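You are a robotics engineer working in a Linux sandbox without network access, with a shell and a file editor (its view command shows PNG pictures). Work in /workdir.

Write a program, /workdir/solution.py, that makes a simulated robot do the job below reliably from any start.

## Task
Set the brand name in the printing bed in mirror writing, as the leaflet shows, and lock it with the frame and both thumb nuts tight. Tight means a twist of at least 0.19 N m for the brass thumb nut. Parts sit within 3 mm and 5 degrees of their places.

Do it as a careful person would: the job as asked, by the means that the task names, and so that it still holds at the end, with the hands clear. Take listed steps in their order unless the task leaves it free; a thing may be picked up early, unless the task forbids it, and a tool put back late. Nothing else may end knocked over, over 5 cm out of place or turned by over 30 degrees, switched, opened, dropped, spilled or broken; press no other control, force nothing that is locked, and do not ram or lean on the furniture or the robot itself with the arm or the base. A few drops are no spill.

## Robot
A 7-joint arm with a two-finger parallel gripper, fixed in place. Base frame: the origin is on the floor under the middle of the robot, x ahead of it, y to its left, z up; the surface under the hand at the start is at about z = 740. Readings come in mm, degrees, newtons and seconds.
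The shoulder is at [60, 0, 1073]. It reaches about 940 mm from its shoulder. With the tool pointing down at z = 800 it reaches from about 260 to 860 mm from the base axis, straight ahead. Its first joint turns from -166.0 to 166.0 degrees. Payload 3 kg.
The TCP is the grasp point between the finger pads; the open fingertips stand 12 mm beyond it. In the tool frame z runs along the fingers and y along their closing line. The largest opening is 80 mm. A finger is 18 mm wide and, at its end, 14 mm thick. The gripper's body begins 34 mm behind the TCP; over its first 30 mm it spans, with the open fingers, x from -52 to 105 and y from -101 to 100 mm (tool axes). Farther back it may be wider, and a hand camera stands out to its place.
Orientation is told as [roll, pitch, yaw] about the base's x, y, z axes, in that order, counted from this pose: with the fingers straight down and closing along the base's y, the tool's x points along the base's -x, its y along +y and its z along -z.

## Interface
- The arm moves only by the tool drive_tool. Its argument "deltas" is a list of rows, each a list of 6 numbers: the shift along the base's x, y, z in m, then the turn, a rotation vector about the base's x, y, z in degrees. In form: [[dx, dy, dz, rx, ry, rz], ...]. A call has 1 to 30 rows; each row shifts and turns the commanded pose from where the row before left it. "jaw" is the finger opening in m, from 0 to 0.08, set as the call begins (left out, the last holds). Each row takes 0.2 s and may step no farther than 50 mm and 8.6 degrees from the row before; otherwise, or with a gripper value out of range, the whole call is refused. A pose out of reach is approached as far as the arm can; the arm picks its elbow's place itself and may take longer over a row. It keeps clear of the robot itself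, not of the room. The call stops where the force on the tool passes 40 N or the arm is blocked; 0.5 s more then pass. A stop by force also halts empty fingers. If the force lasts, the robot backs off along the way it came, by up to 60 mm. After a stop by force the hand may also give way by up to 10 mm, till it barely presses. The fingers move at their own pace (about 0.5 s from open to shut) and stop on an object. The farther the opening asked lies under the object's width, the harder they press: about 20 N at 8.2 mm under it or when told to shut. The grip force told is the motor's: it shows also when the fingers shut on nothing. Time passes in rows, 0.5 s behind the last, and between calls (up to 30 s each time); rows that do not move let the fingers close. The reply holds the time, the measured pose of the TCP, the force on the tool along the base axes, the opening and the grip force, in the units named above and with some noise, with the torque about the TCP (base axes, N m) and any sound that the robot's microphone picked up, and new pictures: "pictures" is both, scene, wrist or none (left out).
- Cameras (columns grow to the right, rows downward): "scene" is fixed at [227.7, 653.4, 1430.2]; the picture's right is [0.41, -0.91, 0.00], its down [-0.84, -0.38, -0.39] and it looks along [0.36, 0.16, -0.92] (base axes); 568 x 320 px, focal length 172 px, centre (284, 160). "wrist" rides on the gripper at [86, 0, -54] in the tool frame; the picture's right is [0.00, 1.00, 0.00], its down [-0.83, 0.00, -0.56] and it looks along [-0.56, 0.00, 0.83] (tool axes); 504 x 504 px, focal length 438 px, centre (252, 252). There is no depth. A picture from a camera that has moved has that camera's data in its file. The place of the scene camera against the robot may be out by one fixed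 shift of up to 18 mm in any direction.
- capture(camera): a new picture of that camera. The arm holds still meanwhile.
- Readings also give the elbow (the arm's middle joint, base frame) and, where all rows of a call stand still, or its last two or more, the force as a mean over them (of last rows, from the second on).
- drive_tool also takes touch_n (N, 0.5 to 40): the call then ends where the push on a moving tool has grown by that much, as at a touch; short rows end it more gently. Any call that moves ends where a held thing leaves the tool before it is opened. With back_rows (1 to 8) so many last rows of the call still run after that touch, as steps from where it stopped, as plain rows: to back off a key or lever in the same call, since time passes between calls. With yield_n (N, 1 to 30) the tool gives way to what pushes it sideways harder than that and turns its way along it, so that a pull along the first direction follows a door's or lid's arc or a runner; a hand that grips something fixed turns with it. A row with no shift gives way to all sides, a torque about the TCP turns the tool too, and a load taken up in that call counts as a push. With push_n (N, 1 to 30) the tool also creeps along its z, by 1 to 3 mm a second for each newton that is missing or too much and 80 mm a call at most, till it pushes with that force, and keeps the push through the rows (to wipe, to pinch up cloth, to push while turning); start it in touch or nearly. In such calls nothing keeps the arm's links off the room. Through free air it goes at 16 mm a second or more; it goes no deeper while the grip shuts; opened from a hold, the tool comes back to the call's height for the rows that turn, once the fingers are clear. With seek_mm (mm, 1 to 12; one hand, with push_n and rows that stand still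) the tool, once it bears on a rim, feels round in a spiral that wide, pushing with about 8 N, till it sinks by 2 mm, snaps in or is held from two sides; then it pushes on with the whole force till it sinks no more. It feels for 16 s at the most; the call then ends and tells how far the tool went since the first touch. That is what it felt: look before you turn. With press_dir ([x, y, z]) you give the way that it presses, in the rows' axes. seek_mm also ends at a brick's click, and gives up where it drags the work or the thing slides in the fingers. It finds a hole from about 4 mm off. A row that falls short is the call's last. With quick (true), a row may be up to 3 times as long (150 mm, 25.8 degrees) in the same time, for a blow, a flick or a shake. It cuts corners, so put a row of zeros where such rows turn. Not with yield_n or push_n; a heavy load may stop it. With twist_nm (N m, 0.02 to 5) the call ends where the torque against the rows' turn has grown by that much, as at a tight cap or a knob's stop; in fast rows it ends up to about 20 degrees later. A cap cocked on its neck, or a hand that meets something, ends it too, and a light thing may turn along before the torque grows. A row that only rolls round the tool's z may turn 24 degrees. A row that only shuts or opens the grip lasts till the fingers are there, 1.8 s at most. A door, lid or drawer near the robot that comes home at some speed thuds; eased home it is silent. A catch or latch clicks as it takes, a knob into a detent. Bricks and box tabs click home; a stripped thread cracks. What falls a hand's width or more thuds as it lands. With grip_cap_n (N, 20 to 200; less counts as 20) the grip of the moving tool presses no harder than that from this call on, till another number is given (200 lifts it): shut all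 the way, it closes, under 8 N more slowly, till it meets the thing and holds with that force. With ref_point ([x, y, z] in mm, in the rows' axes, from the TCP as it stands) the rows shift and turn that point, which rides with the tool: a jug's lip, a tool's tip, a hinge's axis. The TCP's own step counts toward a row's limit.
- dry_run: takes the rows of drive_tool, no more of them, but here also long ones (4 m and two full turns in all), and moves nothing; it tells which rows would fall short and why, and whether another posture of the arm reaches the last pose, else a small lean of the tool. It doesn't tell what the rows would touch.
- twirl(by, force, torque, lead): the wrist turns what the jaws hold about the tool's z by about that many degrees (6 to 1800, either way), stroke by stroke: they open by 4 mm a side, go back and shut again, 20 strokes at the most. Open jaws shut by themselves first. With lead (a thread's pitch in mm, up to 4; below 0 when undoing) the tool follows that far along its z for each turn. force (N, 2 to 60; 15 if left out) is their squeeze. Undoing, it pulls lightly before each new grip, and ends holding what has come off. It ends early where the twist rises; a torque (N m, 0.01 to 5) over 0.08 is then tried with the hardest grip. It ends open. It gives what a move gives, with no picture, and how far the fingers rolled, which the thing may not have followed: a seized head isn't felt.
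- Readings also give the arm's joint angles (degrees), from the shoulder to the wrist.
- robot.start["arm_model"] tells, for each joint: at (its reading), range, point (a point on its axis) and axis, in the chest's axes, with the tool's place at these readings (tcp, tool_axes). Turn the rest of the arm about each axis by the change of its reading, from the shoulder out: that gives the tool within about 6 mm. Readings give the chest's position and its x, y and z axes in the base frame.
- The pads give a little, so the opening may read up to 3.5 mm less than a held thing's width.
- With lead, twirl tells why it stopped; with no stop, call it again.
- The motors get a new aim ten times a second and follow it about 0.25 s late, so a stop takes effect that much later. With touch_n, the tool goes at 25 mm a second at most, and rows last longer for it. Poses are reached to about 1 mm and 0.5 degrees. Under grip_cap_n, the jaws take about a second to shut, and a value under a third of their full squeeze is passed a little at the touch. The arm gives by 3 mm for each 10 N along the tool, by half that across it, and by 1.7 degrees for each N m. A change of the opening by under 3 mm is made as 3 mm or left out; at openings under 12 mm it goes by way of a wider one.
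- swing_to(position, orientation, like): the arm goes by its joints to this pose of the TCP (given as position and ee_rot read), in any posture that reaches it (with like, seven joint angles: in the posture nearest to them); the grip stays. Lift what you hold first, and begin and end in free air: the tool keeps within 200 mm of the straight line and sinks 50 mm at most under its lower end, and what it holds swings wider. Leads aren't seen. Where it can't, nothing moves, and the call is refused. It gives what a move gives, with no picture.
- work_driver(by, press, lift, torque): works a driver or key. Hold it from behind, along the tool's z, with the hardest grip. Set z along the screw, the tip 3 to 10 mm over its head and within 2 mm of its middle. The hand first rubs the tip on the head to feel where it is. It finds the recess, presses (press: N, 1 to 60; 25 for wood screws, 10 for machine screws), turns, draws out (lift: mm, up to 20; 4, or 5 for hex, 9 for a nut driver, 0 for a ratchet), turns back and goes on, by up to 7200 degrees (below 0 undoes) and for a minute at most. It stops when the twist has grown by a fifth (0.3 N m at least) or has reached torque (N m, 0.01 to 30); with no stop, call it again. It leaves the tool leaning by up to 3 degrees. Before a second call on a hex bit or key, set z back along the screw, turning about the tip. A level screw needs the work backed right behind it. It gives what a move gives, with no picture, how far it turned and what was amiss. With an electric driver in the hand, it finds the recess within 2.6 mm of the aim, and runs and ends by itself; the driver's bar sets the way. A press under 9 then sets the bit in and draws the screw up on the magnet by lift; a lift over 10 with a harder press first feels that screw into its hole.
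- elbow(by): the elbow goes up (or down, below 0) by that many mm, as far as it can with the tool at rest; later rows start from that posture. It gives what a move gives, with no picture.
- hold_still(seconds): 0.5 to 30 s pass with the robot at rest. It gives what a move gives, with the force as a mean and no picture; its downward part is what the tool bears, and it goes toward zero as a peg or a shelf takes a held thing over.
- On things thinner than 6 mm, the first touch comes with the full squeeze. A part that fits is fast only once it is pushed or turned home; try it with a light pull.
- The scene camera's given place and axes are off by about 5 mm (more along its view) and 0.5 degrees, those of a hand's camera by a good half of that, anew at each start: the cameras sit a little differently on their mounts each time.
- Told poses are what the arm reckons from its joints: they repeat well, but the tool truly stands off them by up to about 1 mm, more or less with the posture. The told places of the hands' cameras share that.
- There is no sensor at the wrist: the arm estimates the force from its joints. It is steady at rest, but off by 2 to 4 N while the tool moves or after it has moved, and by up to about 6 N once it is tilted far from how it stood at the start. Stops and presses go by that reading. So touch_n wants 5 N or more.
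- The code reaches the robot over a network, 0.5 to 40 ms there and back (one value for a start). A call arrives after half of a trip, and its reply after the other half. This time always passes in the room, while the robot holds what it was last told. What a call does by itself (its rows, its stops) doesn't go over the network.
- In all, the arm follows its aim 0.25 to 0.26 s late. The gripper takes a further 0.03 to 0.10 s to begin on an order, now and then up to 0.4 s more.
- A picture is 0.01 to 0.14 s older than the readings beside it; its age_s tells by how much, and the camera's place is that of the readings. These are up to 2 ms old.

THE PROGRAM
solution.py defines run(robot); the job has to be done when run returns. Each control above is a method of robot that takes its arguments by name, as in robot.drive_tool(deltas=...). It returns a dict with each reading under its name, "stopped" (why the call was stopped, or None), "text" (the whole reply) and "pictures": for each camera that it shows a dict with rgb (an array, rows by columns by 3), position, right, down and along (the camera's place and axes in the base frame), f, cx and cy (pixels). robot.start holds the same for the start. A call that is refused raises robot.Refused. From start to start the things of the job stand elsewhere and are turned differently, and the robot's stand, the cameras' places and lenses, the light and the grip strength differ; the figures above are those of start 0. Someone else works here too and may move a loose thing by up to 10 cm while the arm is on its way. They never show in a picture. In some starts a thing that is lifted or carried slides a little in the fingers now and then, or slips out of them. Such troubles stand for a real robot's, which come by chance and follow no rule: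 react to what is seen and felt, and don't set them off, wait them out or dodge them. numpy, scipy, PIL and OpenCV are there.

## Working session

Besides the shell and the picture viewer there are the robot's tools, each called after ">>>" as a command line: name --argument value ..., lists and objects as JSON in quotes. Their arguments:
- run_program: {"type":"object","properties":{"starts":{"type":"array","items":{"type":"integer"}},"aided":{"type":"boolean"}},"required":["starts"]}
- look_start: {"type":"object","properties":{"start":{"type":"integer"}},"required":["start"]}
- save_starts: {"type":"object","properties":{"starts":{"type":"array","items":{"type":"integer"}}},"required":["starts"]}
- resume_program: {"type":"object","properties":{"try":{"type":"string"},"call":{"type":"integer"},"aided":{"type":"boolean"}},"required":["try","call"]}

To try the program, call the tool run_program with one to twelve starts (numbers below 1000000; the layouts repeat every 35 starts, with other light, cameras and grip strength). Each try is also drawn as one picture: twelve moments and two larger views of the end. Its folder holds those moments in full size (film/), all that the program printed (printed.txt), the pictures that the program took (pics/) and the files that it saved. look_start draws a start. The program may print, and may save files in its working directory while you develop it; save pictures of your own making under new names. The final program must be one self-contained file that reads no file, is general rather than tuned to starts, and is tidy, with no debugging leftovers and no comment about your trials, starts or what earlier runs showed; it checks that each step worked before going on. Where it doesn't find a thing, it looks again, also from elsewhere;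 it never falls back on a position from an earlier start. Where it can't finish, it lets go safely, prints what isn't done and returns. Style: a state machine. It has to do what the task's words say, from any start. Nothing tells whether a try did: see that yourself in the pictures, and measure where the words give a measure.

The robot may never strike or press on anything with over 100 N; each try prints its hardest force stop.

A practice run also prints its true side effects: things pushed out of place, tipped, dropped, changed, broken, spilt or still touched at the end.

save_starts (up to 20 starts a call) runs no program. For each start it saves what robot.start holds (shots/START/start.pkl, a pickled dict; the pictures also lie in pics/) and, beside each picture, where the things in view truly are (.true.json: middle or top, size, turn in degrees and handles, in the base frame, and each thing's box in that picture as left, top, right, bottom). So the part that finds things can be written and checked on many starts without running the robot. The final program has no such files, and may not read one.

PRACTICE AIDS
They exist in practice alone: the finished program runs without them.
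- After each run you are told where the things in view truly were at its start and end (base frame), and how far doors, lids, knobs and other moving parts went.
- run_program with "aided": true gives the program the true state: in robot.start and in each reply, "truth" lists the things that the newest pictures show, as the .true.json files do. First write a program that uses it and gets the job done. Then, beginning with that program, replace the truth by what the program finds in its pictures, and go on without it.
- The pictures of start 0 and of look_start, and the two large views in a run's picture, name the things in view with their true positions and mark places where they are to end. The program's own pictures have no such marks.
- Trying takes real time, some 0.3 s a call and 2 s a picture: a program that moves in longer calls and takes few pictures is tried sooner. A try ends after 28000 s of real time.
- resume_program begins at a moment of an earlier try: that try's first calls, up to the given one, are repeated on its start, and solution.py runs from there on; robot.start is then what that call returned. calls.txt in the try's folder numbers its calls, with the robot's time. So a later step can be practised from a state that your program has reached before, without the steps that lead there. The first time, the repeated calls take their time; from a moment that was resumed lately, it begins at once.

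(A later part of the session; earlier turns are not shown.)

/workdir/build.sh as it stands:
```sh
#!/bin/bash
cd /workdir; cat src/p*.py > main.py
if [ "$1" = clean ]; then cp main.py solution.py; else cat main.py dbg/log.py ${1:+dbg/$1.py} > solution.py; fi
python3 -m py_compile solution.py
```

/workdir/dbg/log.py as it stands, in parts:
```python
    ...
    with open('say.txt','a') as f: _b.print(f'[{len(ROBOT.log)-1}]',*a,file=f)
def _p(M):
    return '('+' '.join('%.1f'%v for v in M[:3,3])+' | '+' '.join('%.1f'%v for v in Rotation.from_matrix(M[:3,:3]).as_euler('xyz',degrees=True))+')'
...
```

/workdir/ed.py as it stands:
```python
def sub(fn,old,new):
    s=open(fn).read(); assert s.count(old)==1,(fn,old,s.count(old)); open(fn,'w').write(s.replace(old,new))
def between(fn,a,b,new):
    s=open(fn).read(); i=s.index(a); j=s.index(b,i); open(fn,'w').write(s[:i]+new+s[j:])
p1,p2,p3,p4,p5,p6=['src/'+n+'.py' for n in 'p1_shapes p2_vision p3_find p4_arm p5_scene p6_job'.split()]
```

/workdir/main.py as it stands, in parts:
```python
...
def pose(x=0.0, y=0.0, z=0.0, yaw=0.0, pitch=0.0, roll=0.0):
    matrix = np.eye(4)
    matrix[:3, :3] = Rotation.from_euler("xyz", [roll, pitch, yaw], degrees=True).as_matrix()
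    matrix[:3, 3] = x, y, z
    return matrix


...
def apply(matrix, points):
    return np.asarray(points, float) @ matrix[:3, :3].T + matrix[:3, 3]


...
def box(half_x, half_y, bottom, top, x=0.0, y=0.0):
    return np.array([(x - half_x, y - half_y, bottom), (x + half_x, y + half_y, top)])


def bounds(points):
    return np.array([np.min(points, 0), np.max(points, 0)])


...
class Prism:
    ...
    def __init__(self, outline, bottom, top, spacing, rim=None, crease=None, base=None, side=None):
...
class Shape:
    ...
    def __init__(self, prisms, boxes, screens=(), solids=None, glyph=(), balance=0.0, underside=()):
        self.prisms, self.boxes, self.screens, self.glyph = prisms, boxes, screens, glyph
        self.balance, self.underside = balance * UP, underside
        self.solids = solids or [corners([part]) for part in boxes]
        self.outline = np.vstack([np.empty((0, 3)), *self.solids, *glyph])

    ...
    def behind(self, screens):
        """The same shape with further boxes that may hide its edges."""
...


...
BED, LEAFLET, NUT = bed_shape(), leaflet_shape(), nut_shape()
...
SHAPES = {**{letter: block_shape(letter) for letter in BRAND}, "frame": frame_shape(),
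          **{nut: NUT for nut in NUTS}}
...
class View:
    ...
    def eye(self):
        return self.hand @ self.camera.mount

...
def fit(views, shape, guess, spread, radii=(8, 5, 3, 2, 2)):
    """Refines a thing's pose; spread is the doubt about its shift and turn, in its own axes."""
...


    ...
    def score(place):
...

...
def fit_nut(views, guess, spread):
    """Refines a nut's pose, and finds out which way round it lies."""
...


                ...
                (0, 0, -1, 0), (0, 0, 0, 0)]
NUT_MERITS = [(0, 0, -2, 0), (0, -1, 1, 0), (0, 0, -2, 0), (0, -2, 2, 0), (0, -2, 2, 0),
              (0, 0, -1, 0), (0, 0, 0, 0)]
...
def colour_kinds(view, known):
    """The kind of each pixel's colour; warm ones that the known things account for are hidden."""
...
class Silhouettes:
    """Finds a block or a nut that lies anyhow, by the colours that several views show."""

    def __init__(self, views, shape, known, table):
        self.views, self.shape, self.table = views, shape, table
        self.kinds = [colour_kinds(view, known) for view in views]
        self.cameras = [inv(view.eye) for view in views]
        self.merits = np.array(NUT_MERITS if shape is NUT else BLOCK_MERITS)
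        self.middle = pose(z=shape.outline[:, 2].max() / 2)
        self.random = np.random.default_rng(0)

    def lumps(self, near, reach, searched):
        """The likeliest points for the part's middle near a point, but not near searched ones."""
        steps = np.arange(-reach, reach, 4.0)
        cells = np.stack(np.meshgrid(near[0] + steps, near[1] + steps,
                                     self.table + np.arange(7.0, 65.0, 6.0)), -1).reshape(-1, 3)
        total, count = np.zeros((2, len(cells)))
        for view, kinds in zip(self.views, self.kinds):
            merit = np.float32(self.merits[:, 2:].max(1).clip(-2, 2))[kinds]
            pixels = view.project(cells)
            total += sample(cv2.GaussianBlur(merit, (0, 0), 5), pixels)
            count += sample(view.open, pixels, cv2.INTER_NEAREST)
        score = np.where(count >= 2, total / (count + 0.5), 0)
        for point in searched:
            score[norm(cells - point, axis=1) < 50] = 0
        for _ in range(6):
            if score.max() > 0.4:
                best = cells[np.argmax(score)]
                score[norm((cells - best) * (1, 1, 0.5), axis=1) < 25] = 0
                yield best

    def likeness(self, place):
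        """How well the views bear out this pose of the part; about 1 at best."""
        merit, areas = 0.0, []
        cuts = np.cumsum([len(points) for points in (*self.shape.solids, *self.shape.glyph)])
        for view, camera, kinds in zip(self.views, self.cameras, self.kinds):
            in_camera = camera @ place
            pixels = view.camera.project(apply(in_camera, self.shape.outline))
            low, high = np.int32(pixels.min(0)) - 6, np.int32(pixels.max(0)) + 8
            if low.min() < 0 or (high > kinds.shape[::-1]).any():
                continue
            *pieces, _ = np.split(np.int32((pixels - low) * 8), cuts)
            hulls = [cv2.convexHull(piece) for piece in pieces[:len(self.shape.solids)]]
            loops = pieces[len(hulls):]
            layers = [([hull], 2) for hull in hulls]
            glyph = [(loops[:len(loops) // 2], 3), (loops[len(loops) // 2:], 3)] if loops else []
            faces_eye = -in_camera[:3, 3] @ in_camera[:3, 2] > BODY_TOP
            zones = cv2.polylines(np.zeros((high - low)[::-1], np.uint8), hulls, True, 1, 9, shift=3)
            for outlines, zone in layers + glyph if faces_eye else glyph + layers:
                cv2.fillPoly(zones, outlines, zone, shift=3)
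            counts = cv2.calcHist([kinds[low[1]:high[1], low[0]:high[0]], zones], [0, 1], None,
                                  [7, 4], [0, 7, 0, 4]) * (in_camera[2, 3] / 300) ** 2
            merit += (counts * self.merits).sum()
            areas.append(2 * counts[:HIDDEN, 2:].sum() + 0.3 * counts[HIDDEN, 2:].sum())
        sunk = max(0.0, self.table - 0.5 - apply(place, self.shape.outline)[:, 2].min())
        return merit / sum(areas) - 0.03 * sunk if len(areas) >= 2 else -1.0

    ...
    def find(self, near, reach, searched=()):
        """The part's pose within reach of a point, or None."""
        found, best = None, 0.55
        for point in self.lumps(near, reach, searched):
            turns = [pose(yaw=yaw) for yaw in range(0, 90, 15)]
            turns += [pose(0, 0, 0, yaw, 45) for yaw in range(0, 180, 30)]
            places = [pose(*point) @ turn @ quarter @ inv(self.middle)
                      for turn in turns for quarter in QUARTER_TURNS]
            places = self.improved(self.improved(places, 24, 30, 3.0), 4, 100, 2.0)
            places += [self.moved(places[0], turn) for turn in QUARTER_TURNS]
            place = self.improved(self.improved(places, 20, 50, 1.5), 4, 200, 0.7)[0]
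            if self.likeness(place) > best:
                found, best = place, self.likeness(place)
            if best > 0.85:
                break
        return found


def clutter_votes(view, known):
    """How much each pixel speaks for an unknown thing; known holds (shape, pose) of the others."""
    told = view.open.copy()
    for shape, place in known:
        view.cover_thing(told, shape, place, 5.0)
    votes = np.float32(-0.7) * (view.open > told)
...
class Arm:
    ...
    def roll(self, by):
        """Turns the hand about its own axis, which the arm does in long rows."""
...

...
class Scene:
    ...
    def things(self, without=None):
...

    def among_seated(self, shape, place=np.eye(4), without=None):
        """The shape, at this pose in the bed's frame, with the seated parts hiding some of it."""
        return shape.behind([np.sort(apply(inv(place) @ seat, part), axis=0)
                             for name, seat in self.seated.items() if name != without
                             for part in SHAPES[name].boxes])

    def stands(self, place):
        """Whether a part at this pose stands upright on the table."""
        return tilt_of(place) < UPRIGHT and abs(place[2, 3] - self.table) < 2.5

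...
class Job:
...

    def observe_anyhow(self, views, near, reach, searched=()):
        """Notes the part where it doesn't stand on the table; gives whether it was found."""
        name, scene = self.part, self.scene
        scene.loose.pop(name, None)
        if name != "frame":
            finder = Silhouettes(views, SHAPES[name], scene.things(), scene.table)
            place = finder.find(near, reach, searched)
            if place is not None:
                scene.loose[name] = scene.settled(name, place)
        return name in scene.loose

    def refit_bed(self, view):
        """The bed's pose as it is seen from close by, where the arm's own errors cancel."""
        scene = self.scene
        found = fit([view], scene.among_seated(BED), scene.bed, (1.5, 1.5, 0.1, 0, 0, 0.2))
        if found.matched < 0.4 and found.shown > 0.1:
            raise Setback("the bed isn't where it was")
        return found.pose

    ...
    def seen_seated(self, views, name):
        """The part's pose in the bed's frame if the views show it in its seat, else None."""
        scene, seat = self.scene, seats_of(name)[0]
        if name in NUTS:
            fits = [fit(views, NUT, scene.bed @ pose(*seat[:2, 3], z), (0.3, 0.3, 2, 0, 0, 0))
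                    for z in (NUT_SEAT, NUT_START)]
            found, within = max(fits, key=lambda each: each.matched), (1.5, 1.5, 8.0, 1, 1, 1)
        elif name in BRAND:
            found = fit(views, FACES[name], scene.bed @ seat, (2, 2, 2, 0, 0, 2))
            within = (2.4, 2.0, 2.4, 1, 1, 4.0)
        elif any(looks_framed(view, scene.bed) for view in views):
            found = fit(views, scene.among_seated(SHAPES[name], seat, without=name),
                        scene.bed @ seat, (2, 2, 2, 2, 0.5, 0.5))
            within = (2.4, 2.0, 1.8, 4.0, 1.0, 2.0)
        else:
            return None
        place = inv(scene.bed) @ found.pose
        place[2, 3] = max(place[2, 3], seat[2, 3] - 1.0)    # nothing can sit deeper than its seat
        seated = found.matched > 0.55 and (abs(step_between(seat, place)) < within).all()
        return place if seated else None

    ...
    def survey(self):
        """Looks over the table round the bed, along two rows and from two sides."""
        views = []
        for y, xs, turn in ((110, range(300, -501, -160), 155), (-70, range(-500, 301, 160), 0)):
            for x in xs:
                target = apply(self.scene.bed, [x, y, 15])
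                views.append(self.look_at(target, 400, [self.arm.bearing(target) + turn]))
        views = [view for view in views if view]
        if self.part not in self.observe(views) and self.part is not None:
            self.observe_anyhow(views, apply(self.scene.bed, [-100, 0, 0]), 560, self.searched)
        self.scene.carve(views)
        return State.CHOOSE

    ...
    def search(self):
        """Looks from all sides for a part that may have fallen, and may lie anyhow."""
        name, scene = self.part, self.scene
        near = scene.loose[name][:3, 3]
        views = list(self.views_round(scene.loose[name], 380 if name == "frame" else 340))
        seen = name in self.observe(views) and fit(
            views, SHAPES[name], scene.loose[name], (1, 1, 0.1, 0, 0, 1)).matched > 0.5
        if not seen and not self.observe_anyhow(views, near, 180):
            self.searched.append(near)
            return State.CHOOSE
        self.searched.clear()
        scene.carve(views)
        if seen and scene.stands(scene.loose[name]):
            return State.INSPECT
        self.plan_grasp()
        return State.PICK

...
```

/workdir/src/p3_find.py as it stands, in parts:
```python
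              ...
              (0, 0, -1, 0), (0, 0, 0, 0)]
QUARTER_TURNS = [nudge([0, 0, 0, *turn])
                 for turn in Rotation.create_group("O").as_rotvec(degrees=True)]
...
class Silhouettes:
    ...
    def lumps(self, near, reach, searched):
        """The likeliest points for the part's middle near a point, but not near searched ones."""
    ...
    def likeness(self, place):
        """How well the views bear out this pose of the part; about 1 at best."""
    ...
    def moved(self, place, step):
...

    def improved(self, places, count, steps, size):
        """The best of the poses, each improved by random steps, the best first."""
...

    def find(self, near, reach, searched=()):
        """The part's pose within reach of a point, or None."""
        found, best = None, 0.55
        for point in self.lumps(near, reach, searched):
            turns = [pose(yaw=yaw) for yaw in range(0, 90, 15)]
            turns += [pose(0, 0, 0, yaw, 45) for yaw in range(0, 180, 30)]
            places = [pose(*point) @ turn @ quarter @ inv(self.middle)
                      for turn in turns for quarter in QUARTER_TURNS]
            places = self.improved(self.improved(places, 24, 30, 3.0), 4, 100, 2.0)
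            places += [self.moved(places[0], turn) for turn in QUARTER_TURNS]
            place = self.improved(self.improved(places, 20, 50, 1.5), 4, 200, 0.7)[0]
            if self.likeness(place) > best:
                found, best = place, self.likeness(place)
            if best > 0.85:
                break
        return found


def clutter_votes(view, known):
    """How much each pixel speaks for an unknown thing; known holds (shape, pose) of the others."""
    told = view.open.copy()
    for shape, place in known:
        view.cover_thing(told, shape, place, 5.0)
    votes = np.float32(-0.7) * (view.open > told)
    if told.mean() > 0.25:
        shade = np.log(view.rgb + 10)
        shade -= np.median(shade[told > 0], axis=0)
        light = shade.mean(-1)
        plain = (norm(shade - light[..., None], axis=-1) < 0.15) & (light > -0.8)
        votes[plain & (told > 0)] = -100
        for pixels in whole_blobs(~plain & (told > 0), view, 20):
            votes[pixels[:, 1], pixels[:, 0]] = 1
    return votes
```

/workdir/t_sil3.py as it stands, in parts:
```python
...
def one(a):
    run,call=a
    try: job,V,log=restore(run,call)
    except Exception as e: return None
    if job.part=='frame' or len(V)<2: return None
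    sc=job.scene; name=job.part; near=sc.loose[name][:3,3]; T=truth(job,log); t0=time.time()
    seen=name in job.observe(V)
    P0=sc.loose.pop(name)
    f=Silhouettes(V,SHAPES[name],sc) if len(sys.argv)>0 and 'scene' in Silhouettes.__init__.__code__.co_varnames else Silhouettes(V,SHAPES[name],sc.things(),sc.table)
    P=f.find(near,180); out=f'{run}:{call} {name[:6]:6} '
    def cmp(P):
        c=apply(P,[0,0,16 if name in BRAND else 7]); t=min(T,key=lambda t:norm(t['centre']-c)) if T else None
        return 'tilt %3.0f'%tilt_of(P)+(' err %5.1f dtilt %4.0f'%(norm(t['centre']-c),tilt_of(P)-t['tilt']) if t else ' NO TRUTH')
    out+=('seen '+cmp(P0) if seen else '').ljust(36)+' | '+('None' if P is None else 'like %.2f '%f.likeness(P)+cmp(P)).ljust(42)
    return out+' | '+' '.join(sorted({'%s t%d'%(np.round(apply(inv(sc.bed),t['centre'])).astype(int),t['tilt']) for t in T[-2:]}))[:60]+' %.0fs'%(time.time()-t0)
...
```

View /workdir/v/a.png

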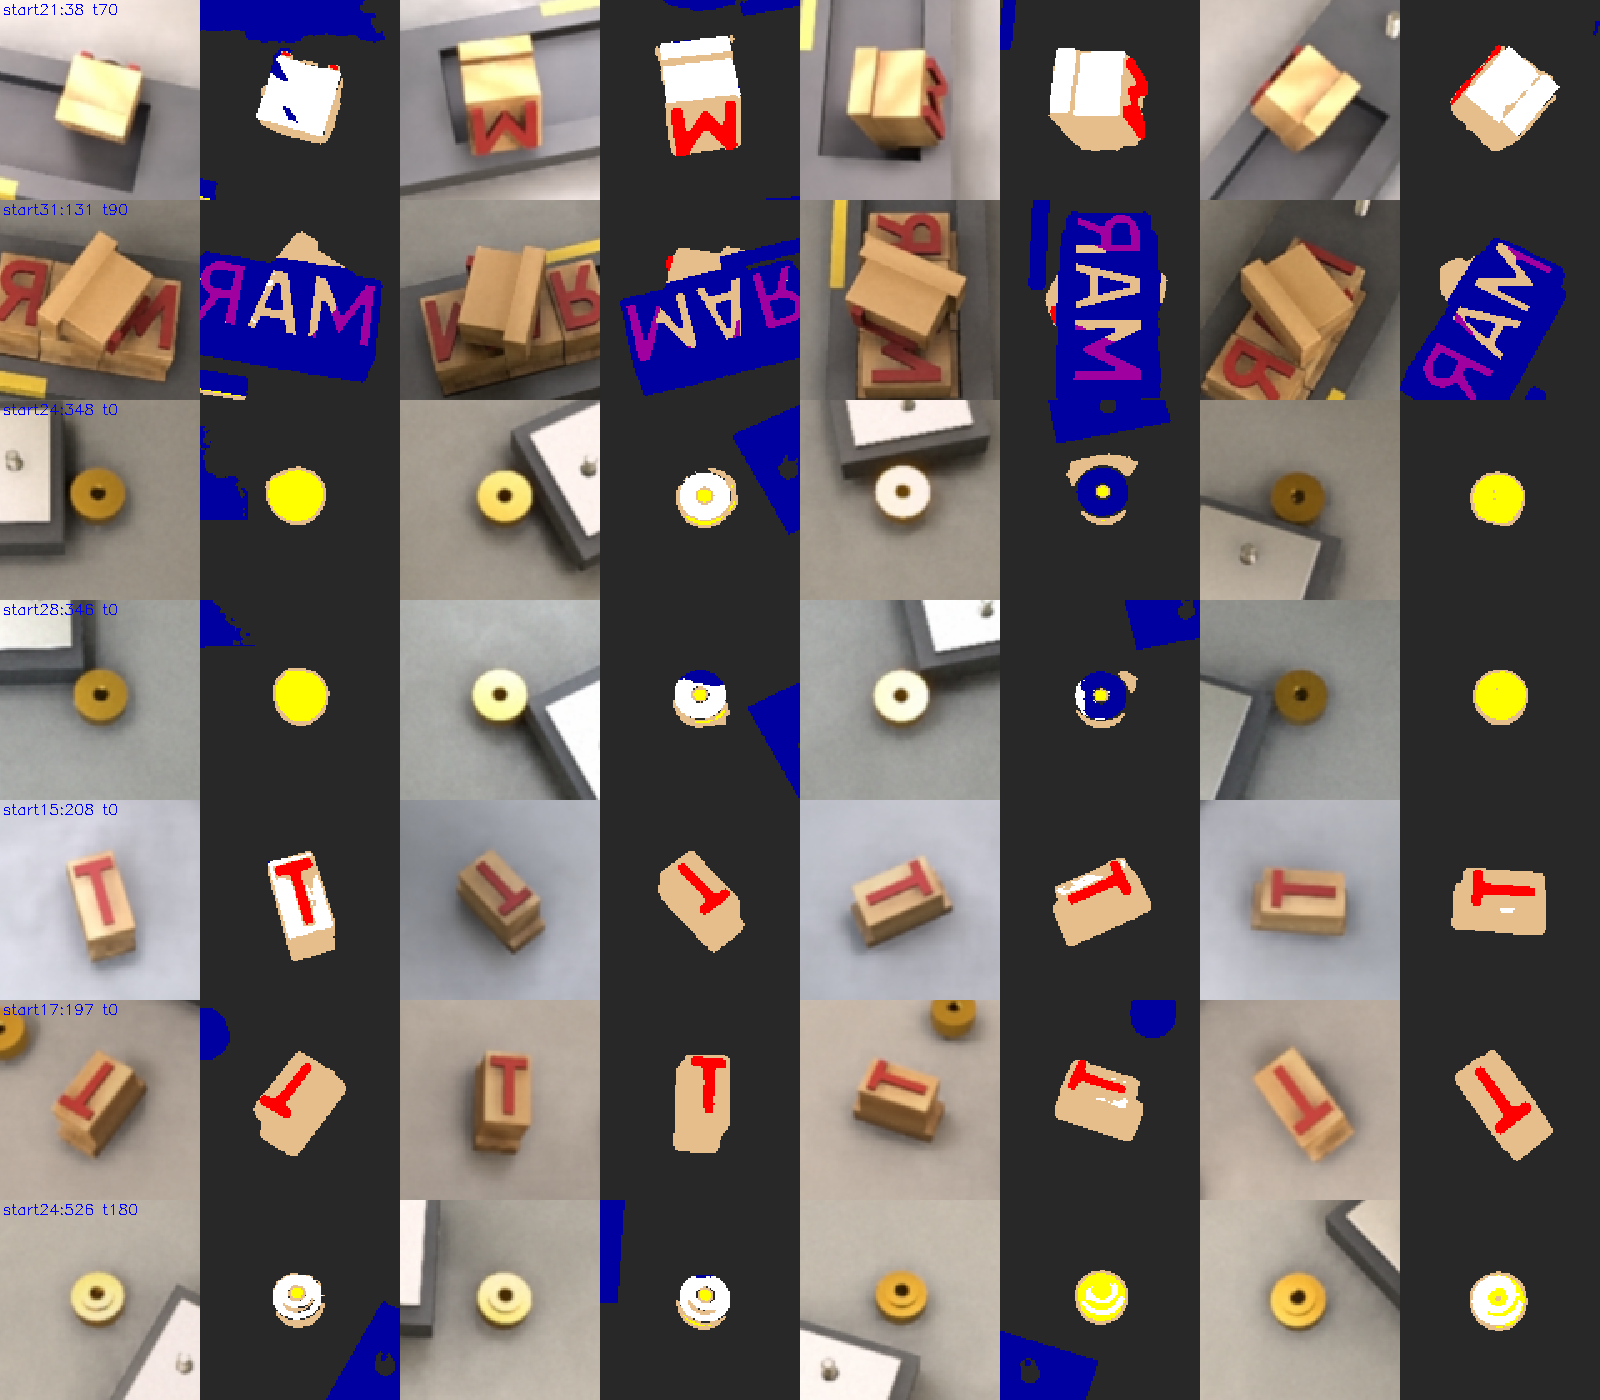

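```bash
cd /workdir && cat > e6.py <<'EOF'
from ed import *
sub(p3,'''NUT_MERITS = [(0, 0, -2, 0), (0, -1, 1, 0),''','''NUT_MERITS = [(0, 0, -2, 0), (0, 0, 0, 0),''')
sub(p3,'''    def __init__(self, views, shape, known, table):
        self.views, self.shape, self.table = views, shape, table
        self.kinds = [colour_kinds(view, known) for view in views]
''','''    def __init__(self, views, shape, scene):
        self.views, self.shape, self.scene = views, shape, scene
        self.kinds = [colour_kinds(view, scene.things()) for view in views]
        self.fixed = np.array([box(2000, 2000, -100, 0), *BED.boxes, *scene.seated_boxes()])
        self.bulk = np.vstack([np.vstack([points, (points + np.roll(points, 1, 0)) / 2,
                                          (points + np.roll(points, 2, 0)) / 2])
                               for points in shape.solids])
''')
sub(p3,'''self.table + np.arange(7.0, 65.0, 6.0)), -1).reshape(-1, 3)''','''self.scene.table + np.arange(7.0, 65.0, 6.0)), -1).reshape(-1, 3)''')
sub(p3,'''        sunk = max(0.0, self.table - 0.5 - apply(place, self.shape.outline)[:, 2].min())
''','''        bulk = apply(inv(self.scene.bed) @ place, self.bulk)[:, None]
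        sunk = max(0.0, np.minimum(bulk - self.fixed[:, 0], self.fixed[:, 1] - bulk).min(2).max() - 0.5)
''')
sub(p3,'''        for _ in range(6):
            if score.max()''','''        for _ in range(10):
            if score.max()''')
sub(p3,'''            if best > 0.85:
                break
        return found
''','''            if best > 0.85:
                break
        if found is not None and self.shape is NUT:
            level = pose(*(found @ self.middle)[:3, 3]) @ inv(self.middle)
            flat = fit_nut(self.views, fit(self.views, NUT, level, (3, 3, 4, 0, 0, 0)).pose,
                           (2, 2, 3, 4, 4, 0))
            self.flat = flat
            found = flat.pose if flat.matched > 0.7 else found
        return found
''')
between(p5,'''    def among_seated(''','''    def stands(''','''    def seated_boxes(self, place=np.eye(4), without=None):
        """The bulk of the seated parts, in a frame that has this pose in the bed's."""
        return [bounds(apply(inv(place) @ seat, part)) for name, seat in self.seated.items()
                if name != without for part in SHAPES[name].boxes]

''')
sub(p6,'''            finder = Silhouettes(views, SHAPES[name], scene.things(), scene.table)
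            place = finder.find(near, reach, searched)
''','''            place = Silhouettes(views, SHAPES[name], scene).find(near, reach, searched)
''')
s=open(p6).read()
s=s.replace('scene.among_seated(BED)','BED.behind(scene.seated_boxes())').replace('scene.among_seated(SHAPES[name], seat, without=name)','SHAPES[name].behind(scene.seated_boxes(seat, without=name))')
open(p6,'w').write(s)
sub('t_sil3.py',"+cmp(P)).ljust(42)","+cmp(P)+(' flat %.2f'%f.flat.matched if hasattr(f,'flat') else '')).ljust(52)")
EOF
python3 e6.py && ./build.sh && grep -c among_seated main.py; OMP_NUM_THREADS=1 timeout 575 python3 t_sil3.py '02[2367]_*' > v/sil_new.txt 2>&1; cut -c1-170 v/sil_new.txt
```

```text
0
022_start19:59 A      seen tilt   0 err   0.6 dtilt    0   | like 0.98 tilt   2 err   1.1 dtilt    2              | [-237 -160   16] t0 2s
022_start27:49 A      seen tilt   0 err   1.1 dtilt    0   | like 1.02 tilt   2 err   0.7 dtilt    2              | [-11 -83  16] t0 2s
022_start27:78 R      seen tilt   0 err   0.8 dtilt    0   | like 1.02 tilt   1 err   1.0 dtilt    1              | [ -19 -102   16] t0 2s
022_start30:30 M      seen tilt   0 err   1.1 dtilt    0   | like 1.02 tilt   0 err   1.0 dtilt    0              | [-337  -12   15] t0 2s
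022_start32:32 M                                           | like 0.88 tilt  88 err   0.9 dtilt   -2              | [-324  -75   15] t90 2s
022_start34:33 M      seen tilt   0 err   0.8 dtilt    0   | like 1.01 tilt   1 err   1.4 dtilt    1              | [-223 -103   16] t0 2s
022_start34:46 M      seen tilt   0 err   0.4 dtilt    0   | like 1.01 tilt   3 err   1.0 dtilt    3              | [-268 -176   16] t0 2s
022_start9:76 R      seen tilt   0 err   0.7 dtilt    0   | like 1.06 tilt   2 err   1.1 dtilt    2              | [202  25  15] t0 2s
023_start25:358 second seen tilt   0 err   0.6 dtilt    0   | like 0.74 tilt   0 err   0.7 dtilt    0 flat 1.00    | [-534  -94    9] t0 [131   0  34] t0 5s
023_start25:374 second seen tilt   0 err   0.7 dtilt    0   | like 0.68 tilt   0 err   1.2 dtilt    0 flat 1.00    | [-191 -113    7] t0 [131   0  34] t0 7s
023_start27:293 first  seen tilt   0 err   0.7 dtilt    0   | like 0.76 tilt   1 err   1.1 dtilt    1 flat 0.99    | [-228   36    7] t0 [-535  -91    9] t0 5s
023_start7:33 M      seen tilt   0 err   0.7 dtilt    0   | like 0.97 tilt   1 err   1.6 dtilt    1              | [-218   68   16] t0 2s
023_start9:80 R      seen tilt   0 err   1.0 dtilt    0   | like 1.09 tilt   1 err   1.7 dtilt    1              | [224  86  15] t0 2s
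026_start10:83 L      seen tilt   0 err   0.4 dtilt    0   | like 0.96 tilt   1 err   0.9 dtilt    1              | [182 135  16] t0 2s
026_start13:180 T      seen tilt   0 err   1.0 dtilt    0   | like 0.95 tilt   1 err   1.1 dtilt    1              | [ 101 -153   16] t0 2s
026_start15:46 M      seen tilt   0 err   1.5 dtilt    0   | like 0.98 tilt   2 err   1.3 dtilt    2              | [-270  -94   16] t0 2s
026_start15:170 O      seen tilt   0 err   0.4 dtilt    0   | like 1.03 tilt   1 err   1.1 dtilt    1              | [231   0  16] t0 2s
026_start15:208 T      seen tilt   0 err   0.3 dtilt    0   | like 0.85 tilt   2 err   0.3 dtilt    2              | [ -67 -111   16] t0 2s
026_start17:197 T      seen tilt   0 err   0.7 dtilt    0   | like 0.87 tilt   3 err   1.6 dtilt    3              | [ -96 -109   16] t0 2s
027_start0:89 L                                           | like 0.62 tilt 160 err   8.9 dtilt  110              | [ 105 -112   25] t50 11s
027_start0:104 L                                           | like 0.66 tilt  90 err 547.9 dtilt   40              | [ 105 -112   25] t50 4s
027_start0:115 L                                           | like 0.65 tilt  99 err 544.9 dtilt   49              | [ 105 -112   25] t50 4s
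027_start0:126 L                                           | like 0.66 tilt  86 err 548.2 dtilt   36              | [ 105 -112   25] t50 4s
027_start0:137 L                                           | like 0.66 tilt  91 err 549.1 dtilt   41              | [ 105 -112   25] t50 4s
027_start0:148 L                                           | like 0.65 tilt  92 err 548.7 dtilt   42              | [ 105 -112   25] t50 4s
027_start0:158 L                                           | like 0.67 tilt  85 err 549.4 dtilt   35              | [ 105 -112   25] t50 4s
027_start0:172 L                                           | like 0.89 tilt  52 err   1.8 dtilt    2              | [ 105 -112   25] t50 2s
027_start0:262 O                                           | like 0.94 tilt  90 err   0.9 dtilt    0              | [-74 -32  33] t90 2s
027_start0:397 first                                       | like 0.62 tilt  95 err   0.7 dtilt    5 flat 0.35    | [-206   19    6] t0 [226   7  12] t90 4s
027_start0:591 second                                      | None                                                 | [-156  270   12] t90 [130   0  33] t0 7s
027_start0:619 second                                      | None                                                 | [-156  270   12] t90 [130   0  33] t0 1s
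027_start18:38 M                                           | like 1.08 tilt  12 err   1.2 dtilt   -2              | [72  1 32] t14 2s
027_start18:97 R                                           | like 1.01 tilt   2 err   1.8 dtilt    2              | [ 11 -28  37] t0 3s
027_start18:178 C                                           | like 0.87 tilt  89 err   1.0 dtilt   -1              | [-265   -9   10] t90 2s
027_start18:318 first                                       | None                                                 | [ 567  448 -734] t180 [-215  -42    6] t0 3s
027_start18:336 first                                       | None                                                 | [ 567  448 -734] t180 [-215  -42    6] t0 1s
027_start18:354 first                                       | None                                                 | [ 567  448 -734] t180 [-215  -42    6] t0 1s
027_start18:372 first                                       | None                                                 | [ 567  448 -734] t180 [-215  -42    6] t0 2s
027_start20:79 A                                           | like 1.06 tilt  15 err   0.7 dtilt    0              | [42  0 33] t15 2s
027_start20:168 I                                           | like 0.93 tilt  91 err   1.2 dtilt    1              | [  89 -117    6] t90 2s
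027_start20:189 I                                           | like 0.87 tilt  94 err   1.4 dtilt    4              | [  94 -118    6] t90 2s
027_start20:209 I                                           | like 0.86 tilt  90 err   0.9 dtilt    0              | [  90 -115    6] t90 2s
027_start20:230 I                                           | like 0.86 tilt  94 err   1.8 dtilt    4              | [  87 -115    6] t90 2s
027_start20:251 I                                           | like 0.86 tilt  96 err   1.6 dtilt    6              | [  88 -117    6] t90 2s
027_start20:271 I                                           | like 0.86 tilt  89 err   1.4 dtilt   -1              | [  91 -116    6] t90 2s
027_start20:291 I                                           | like 0.85 tilt  89 err   0.9 dtilt   -1              | [  91 -116    6] t90 5s
027_start20:312 I                                           | like 0.86 tilt  92 err   1.7 dtilt    2              | [  91 -117    6] t90 2s
027_start20:332 I                                           | like 0.88 tilt  86 err   1.1 dtilt   -4              | [  87 -118    6] t90 2s
027_start21:38 M                                           | like 0.97 tilt  71 err   1.0 dtilt    1              | [69 12 37] t70 2s
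027_start23:48 M                                           | like 1.09 tilt  14 err   0.2 dtilt    0              | [65  1 32] t14 2s
027_start23:217 T                                           | like 0.87 tilt  91 err   1.4 dtilt    1              | [ -62 -155    9] t90 2s
027_start23:314 first  seen tilt 180 err   0.8 dtilt    0   | like 0.73 tilt 179 err   0.7 dtilt   -1 flat 0.99    | [-186 -133    6] t0 [188   7   6] t180 5s
027_start23:328 first  seen tilt 180 err   1.0 dtilt    0   | like 0.69 tilt 180 err   0.7 dtilt   -0 flat 0.94    | [-185 -132    6] t0 [228 -13   6] t180 7s
027_start23:339 first  seen tilt 180 err   1.2 dtilt    0   | like 0.58 tilt 179 err   1.1 dtilt   -1 flat 0.98    | [-185 -132    6] t0 [228 -13   6] t180 5s
027_start23:368 M                                           | like 0.97 tilt   2 err   1.8 dtilt    2              | [76  0 27] t0 2s
027_start23:376 M                                           | like 0.96 tilt   1 err   1.9 dtilt    1              | [76  0 27] t0 2s
027_start23:434 first  seen tilt 180 err   1.2 dtilt    0   | like 0.61 tilt 179 err   1.1 dtilt   -1 flat 0.99    | [-185 -133    6] t0 [228 -13   6] t180 5s
027_start23:445 first  seen tilt 180 err   1.1 dtilt    0   | like 0.59 tilt 179 err   1.0 dtilt   -1 flat 0.99    | [-186 -133    6] t0 [228 -14   6] t180 5s
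027_start23:456 first  seen tilt 180 err   1.3 dtilt    0   | like 0.60 tilt 180 err   1.2 dtilt   -0 flat 0.97    | [-186 -132    6] t0 [228 -13   6] t180 5s
027_start23:467 first  seen tilt 180 err   1.1 dtilt    0   | like 0.59 tilt 179 err   1.1 dtilt   -1 flat 0.97    | [-185 -133    6] t0 [228 -13   6] t180 5s
027_start23:478 first  seen tilt 180 err   1.2 dtilt    0   | like 0.61 tilt 179 err   1.1 dtilt   -1 flat 0.96    | [-186 -132    6] t0 [227 -13   6] t180 5s
027_start24:66 A                                           | like 0.98 tilt  88 err   2.3 dtilt   -0              | [17 -2 29] t88 2s
027_start24:195 C                                           | like 1.00 tilt  20 err   1.4 dtilt    1              | [-73  -5  33] t19 2s
027_start24:348 first  seen tilt   0 err   1.8 dtilt    0   | like 0.61 tilt   2 err   2.0 dtilt    2 flat 0.94    | [169 -11   6] t0 4s
027_start24:526 second seen tilt 180 err   1.5 dtilt    0   | like 0.64 tilt 180 err   1.7 dtilt   -0 flat 1.00    | [-184   17    6] t180 [132  -1  33] t0 17s
027_start24:594 second seen tilt 180 err   2.2 dtilt    0   | like 0.68 tilt 179 err   2.2 dtilt   -1 flat 1.00    | [-221   45    6] t180 [131  -1  33] t0 14s
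027_start25:116 I                                           | like 0.88 tilt 100 err   1.3 dtilt   -2              | [-13 -78  20] t102 3s
027_start28:172 O                                           | like 0.90 tilt 146 err   0.8 dtilt    3              | [-19  63  21] t143 2s
027_start28:179 O                                           | like 0.90 tilt 144 err   1.6 dtilt    1              | [-19  63  21] t143 2s
027_start28:186 O                                           | like 0.90 tilt 144 err   1.1 dtilt    1              | [-19  63  21] t143 2s
027_start28:207 O                                           | like 0.90 tilt 179 err   1.4 dtilt   -1              | [-21 -54  16] t180 2s
027_start28:230 O                                           | like 0.88 tilt 100 err   0.9 dtilt   -2              | [ -37 -111   20] t102 3s
027_start28:346 first  seen tilt   0 err   0.5 dtilt    0   | like 0.59 tilt   1 err   1.0 dtilt    1 flat 0.98    | [-167  163    7] t0 [159 -47   7] t0 15s
027_start28:521 second seen tilt   0 err   0.6 dtilt    0   | like 0.71 tilt   1 err   0.6 dtilt    1 flat 1.00    | [-152   85    7] t0 [130   0  34] t0 10s
027_start29:58 A                                           | like 0.91 tilt 177 err   0.5 dtilt   -3              | [  17 -148   15] t180 2s
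027_start29:79 A                                           | like 0.89 tilt 102 err   1.0 dtilt   -0              | [  -2 -137   19] t102 2s
027_start29:223 O                                           | like 0.97 tilt  92 err   1.0 dtilt    2              | [-93   7  33] t90 2s
027_start29:369 first  seen tilt   0 err   0.9 dtilt    0   | like 0.64 tilt   2 err   0.9 dtilt    2 flat 0.96    | [167 -11   6] t0 4s
027_start29:560 second seen tilt   0 err   0.7 dtilt    0   | like 0.71 tilt   0 err   0.9 dtilt    0 flat 0.96    | [-166   30    6] t0 [131   0  33] t0 5s
027_start3:68 A                                           | like 1.08 tilt   1 err   1.2 dtilt    1              | [ 1  1 38] t0 2s
027_start31:66 A                                           | like 1.10 tilt  15 err   0.7 dtilt   -0              | [30 -1 33] t15 2s
027_start31:131 L                                           | None                                                 | [57 -3 54] t90 8s
027_start7:35 M                                           | like 1.07 tilt   1 err   1.9 dtilt    1              | [-54   2  28] t0 2s
027_start7:103 R                                           | like 0.86 tilt  91 err   0.9 dtilt    1              | [  53 -112   11] t90 3s
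027_start7:116 R                                           | like 0.96 tilt  91 err   1.4 dtilt    1              | [ 132 -145   11] t90 2s
```

```bash
cd /workdir && cat > e7.py <<'EOF'
from ed import *
sub(p3,'''NUT_MERITS = [(0, 0, -2, 0), (0, 0, 0, 0),''','''NUT_MERITS = [(0, 0, -2, 0), (0, 0, 1.5, 0),''')
between(p3,'''    def find(self, near, reach''','''def clutter_votes(''','''    def best_at(self, point):
        """The likeliest pose with the part's middle about at this point."""
        turns = [pose(yaw=yaw) for yaw in range(0, 90, 15)]
        turns += [pose(yaw=yaw, pitch=45) for yaw in range(0, 180, 30)]
        places = [pose(*point) @ turn @ quarter @ inv(self.middle)
                  for turn in turns for quarter in QUARTER_TURNS]
        places = self.improved(self.improved(places, 36, 30, 3.0), 6, 100, 2.0)
        places += [self.moved(places[0], turn) for turn in QUARTER_TURNS]
        return self.improved(self.improved(places, 20, 50, 1.5), 4, 200, 0.7)[0]

    def find(self, near, reach, searched=()):
        """The part's pose within reach of a point, or None."""
        places = []
        for point in self.lumps(near, reach, searched):
            places.append(self.best_at(point))
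            if self.likeness(places[-1]) > 0.8:
                break
        for _ in range(5):
            places.sort(key=self.likeness)
            if places and self.likeness(places[-1]) < 0.8:
                places.append(self.best_at((places[-1] @ self.middle)[:3, 3]))
        best = max(places, key=self.likeness, default=None)
        if best is None or self.likeness(best) < 0.3:
            return None
        if self.shape is NUT:
            level = pose(*(best @ self.middle)[:3, 3]) @ inv(self.middle)
            flat = fit_nut(self.views, fit(self.views, NUT, level, (3, 3, 4, 0, 0, 0)).pose,
                           (2, 2, 3, 4, 4, 0))
            self.flat = flat
            best = flat.pose if flat.matched > 0.7 else best
        return best


''')
EOF
python3 e7.py && ./build.sh; OMP_NUM_THREADS=1 timeout 575 python3 t_sil3.py 027_start31:131 027_start0:89 027_start0:104 027_start0:158 027_start0:172 027_start0:397 027_start0:591 027_start0:619 027_start18:318 027_start18:336 027_start23:339 027_start28:346 027_start24:348 023_start25:374 026_start15:208 2>&1 | cut -c1-170
```

```text
027_start31:131 L                                           | like 0.72 tilt  91 err   0.4 dtilt    1              | [57 -3 54] t90 16s
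027_start0:89 L                                           | like 0.93 tilt  50 err   1.5 dtilt   -0              | [ 105 -112   25] t50 2s
027_start0:104 L                                           | like 0.67 tilt  90 err 548.4 dtilt   40              | [ 105 -112   25] t50 10s
027_start0:158 L                                           | like 0.67 tilt  86 err 549.6 dtilt   36              | [ 105 -112   25] t50 10s
027_start0:172 L                                           | like 0.89 tilt  53 err   2.0 dtilt    3              | [ 105 -112   25] t50 2s
027_start0:397 first                                       | like 0.84 tilt  92 err   0.9 dtilt    2 flat 0.35    | [-206   19    6] t0 [226   7  12] t90 2s
027_start0:591 second                                      | like 0.70 tilt  86 err 159.3 dtilt   -4 flat 0.32    | [-156  270   12] t90 [130   0  33] t0 27s
027_start0:619 second                                      | like 0.69 tilt  88 err 115.7 dtilt   88 flat 0.28    | [-156  270   12] t90 [130   0  33] t0 27s
027_start18:318 first                                       | like 0.74 tilt  50 err 208.7 dtilt   50 flat 0.31    | [ 567  448 -734] t180 [-215  -42    6] t0 26s
027_start18:336 first                                       | like 0.71 tilt  96 err 203.6 dtilt   96 flat 0.29    | [ 567  448 -734] t180 [-215  -42    6] t0 27s
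027_start23:339 first  seen tilt 180 err   1.2 dtilt    0   | like 0.73 tilt 179 err   1.1 dtilt   -1 flat 0.99    | [-185 -132    6] t0 [228 -13   6] t180 26s
027_start28:346 first  seen tilt   0 err   0.5 dtilt    0   | like 0.74 tilt   1 err   1.0 dtilt    1 flat 0.98    | [-167  163    7] t0 [159 -47   7] t0 19s
027_start24:348 first  seen tilt   0 err   1.8 dtilt    0   | like 0.74 tilt   2 err   2.0 dtilt    2 flat 0.94    | [169 -11   6] t0 27s
023_start25:374 second seen tilt   0 err   0.7 dtilt    0   | like 0.83 tilt   0 err   1.2 dtilt    0 flat 1.00    | [-191 -113    7] t0 [131   0  34] t0 2s
026_start15:208 T      seen tilt   0 err   0.3 dtilt    0   | like 0.85 tilt   1 err   0.9 dtilt    1              | [ -67 -111   16] t0 2s
```

```bash
cd /workdir && cat > e8.py <<'EOF'
from ed import *
between(p3,'''NUT_MERITS = [''','''QUARTER_TURNS = [''','''NUT_MERITS = [(0, 0, -2, 0), (0, 0, 1, 0), (0, 0, -2, 0), (0, -2, 2.5, 0), (0, -2, 2.5, 0),
              (0, 0, -1, 0), (0, 0, 0, 0)]
''')
sub(p3,'''    def find(self, near, reach, searched=()):
        """The part's pose within reach of a point, or None."""''','''    def find(self, near, reach, least_likeness, searched):
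        """The part's pose within reach of a point, or None."""''')
sub(p3,'''self.likeness(best) < 0.3:''','''self.likeness(best) < least_likeness:''')
sub(p3,'''            self.flat = flat
''','')
sub(p6,'''    def observe_anyhow(self, views, near, reach, searched=()):''','''    def observe_anyhow(self, views, near, reach, least_likeness, searched=()):''')
sub(p6,'''.find(near, reach, searched)''','''.find(near, reach, least_likeness, searched)''')
sub(p6,'''[-100, 0, 0]), 560, self.searched)''','''[-100, 0, 0]), 560, 0.7, self.searched)''')
sub(p6,'''self.observe_anyhow(views, near, 180):''','''self.observe_anyhow(views, near, 180, 0.6):''')
sub('t_sil3.py',"f.find(near,180)","f.find(near,180,0.3,())")
EOF
python3 e8.py && ./build.sh; OMP_NUM_THREADS=1 timeout 575 python3 t_sil3.py 027_start0:397 027_start0:591 027_start0:619 027_start18:318 027_start18:336 027_start23:339 027_start28:346 027_start24:348 023_start25:374 027_start24:526 2>&1 | cut -c1-170; sed -n '/\[55[0-9]\]/,$p' runs/027_start0/say.txt | cut -c1-200 | head -40
```

```text
027_start0:397 first                                       | like 0.93 tilt  94 err   0.7 dtilt    4              | [-206   19    6] t0 [226   7  12] t90 3s
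027_start0:591 second                                      | like 0.58 tilt  87 err 159.2 dtilt   -3              | [-156  270   12] t90 [130   0  33] t0 31s
027_start0:619 second                                      | like 0.51 tilt  46 err 183.0 dtilt  -44              | [-156  270   12] t90 [130   0  33] t0 30s
027_start18:318 first                                       | like 0.63 tilt  54 err 225.3 dtilt   54              | [ 567  448 -734] t180 [-215  -42    6] t0 27s
027_start18:336 first                                       | like 0.51 tilt  96 err 203.7 dtilt   96              | [ 567  448 -734] t180 [-215  -42    6] t0 29s
027_start23:339 first  seen tilt 180 err   1.2 dtilt    0   | like 0.86 tilt 179 err   1.1 dtilt   -1              | [-185 -132    6] t0 [228 -13   6] t180 3s
027_start28:346 first  seen tilt   0 err   0.5 dtilt    0   | like 0.86 tilt   1 err   1.0 dtilt    1              | [-167  163    7] t0 [159 -47   7] t0 3s
027_start24:348 first  seen tilt   0 err   1.8 dtilt    0   | like 0.87 tilt   2 err   2.0 dtilt    2              | [169 -11   6] t0 3s
023_start25:374 second seen tilt   0 err   0.7 dtilt    0   | like 0.96 tilt   0 err   1.2 dtilt    0              | [-191 -113    7] t0 [131   0  34] t0 3s
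027_start24:526 second seen tilt 180 err   1.5 dtilt    0   | like 0.93 tilt 180 err   1.7 dtilt   -0              | [-184   17    6] t180 [132  -1  33] t0 3s
```

```bash
cd /workdir && cat > e9.py <<'EOF'
from ed import *
sub(p3,'''    def find(self, near, reach, least_likeness, searched):''','''    def find(self, near, reach, searched):''')
sub(p3,'''self.likeness(best) < least_likeness:''','''self.likeness(best) < 0.68:''')
sub(p6,'''    def observe_anyhow(self, views, near, reach, least_likeness, searched=()):''','''    def observe_anyhow(self, views, near, reach, searched=()):''')
sub(p6,'''.find(near, reach, least_likeness, searched)''','''.find(near, reach, searched)''')
sub(p6,'''[-100, 0, 0]), 560, 0.7, self.searched)''','''[-100, 0, 0]), 560, self.searched)''')
sub(p6,'''self.observe_anyhow(views, near, 180, 0.6):''','''self.observe_anyhow(views, near, 180):''')
sub('t_sil3.py',"f.find(near,180,0.3,())","f.find(near,180,())")
sub('dbg/log.py',"def _p(M):","import warnings as _w; _w.filterwarnings('ignore',message='Gimbal')\ndef _p(M):")
EOF
python3 e9.py && ./build.sh drops && python3 -m pyflakes main.py 2>/dev/null; OMP_NUM_THREADS=1 python3 t_sil3.py 027_start0:397 027_start23:339
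```

```text
027_start0:397 first                                       | like 0.93 tilt  94 err   0.7 dtilt    4              | [-206   19    6] t0 [226   7  12] t90 3s
027_start23:339 first  seen tilt 180 err   1.2 dtilt    0   | like 0.86 tilt 179 err   1.1 dtilt   -1              | [-185 -132    6] t0 [228 -13   6] t180 3s
```

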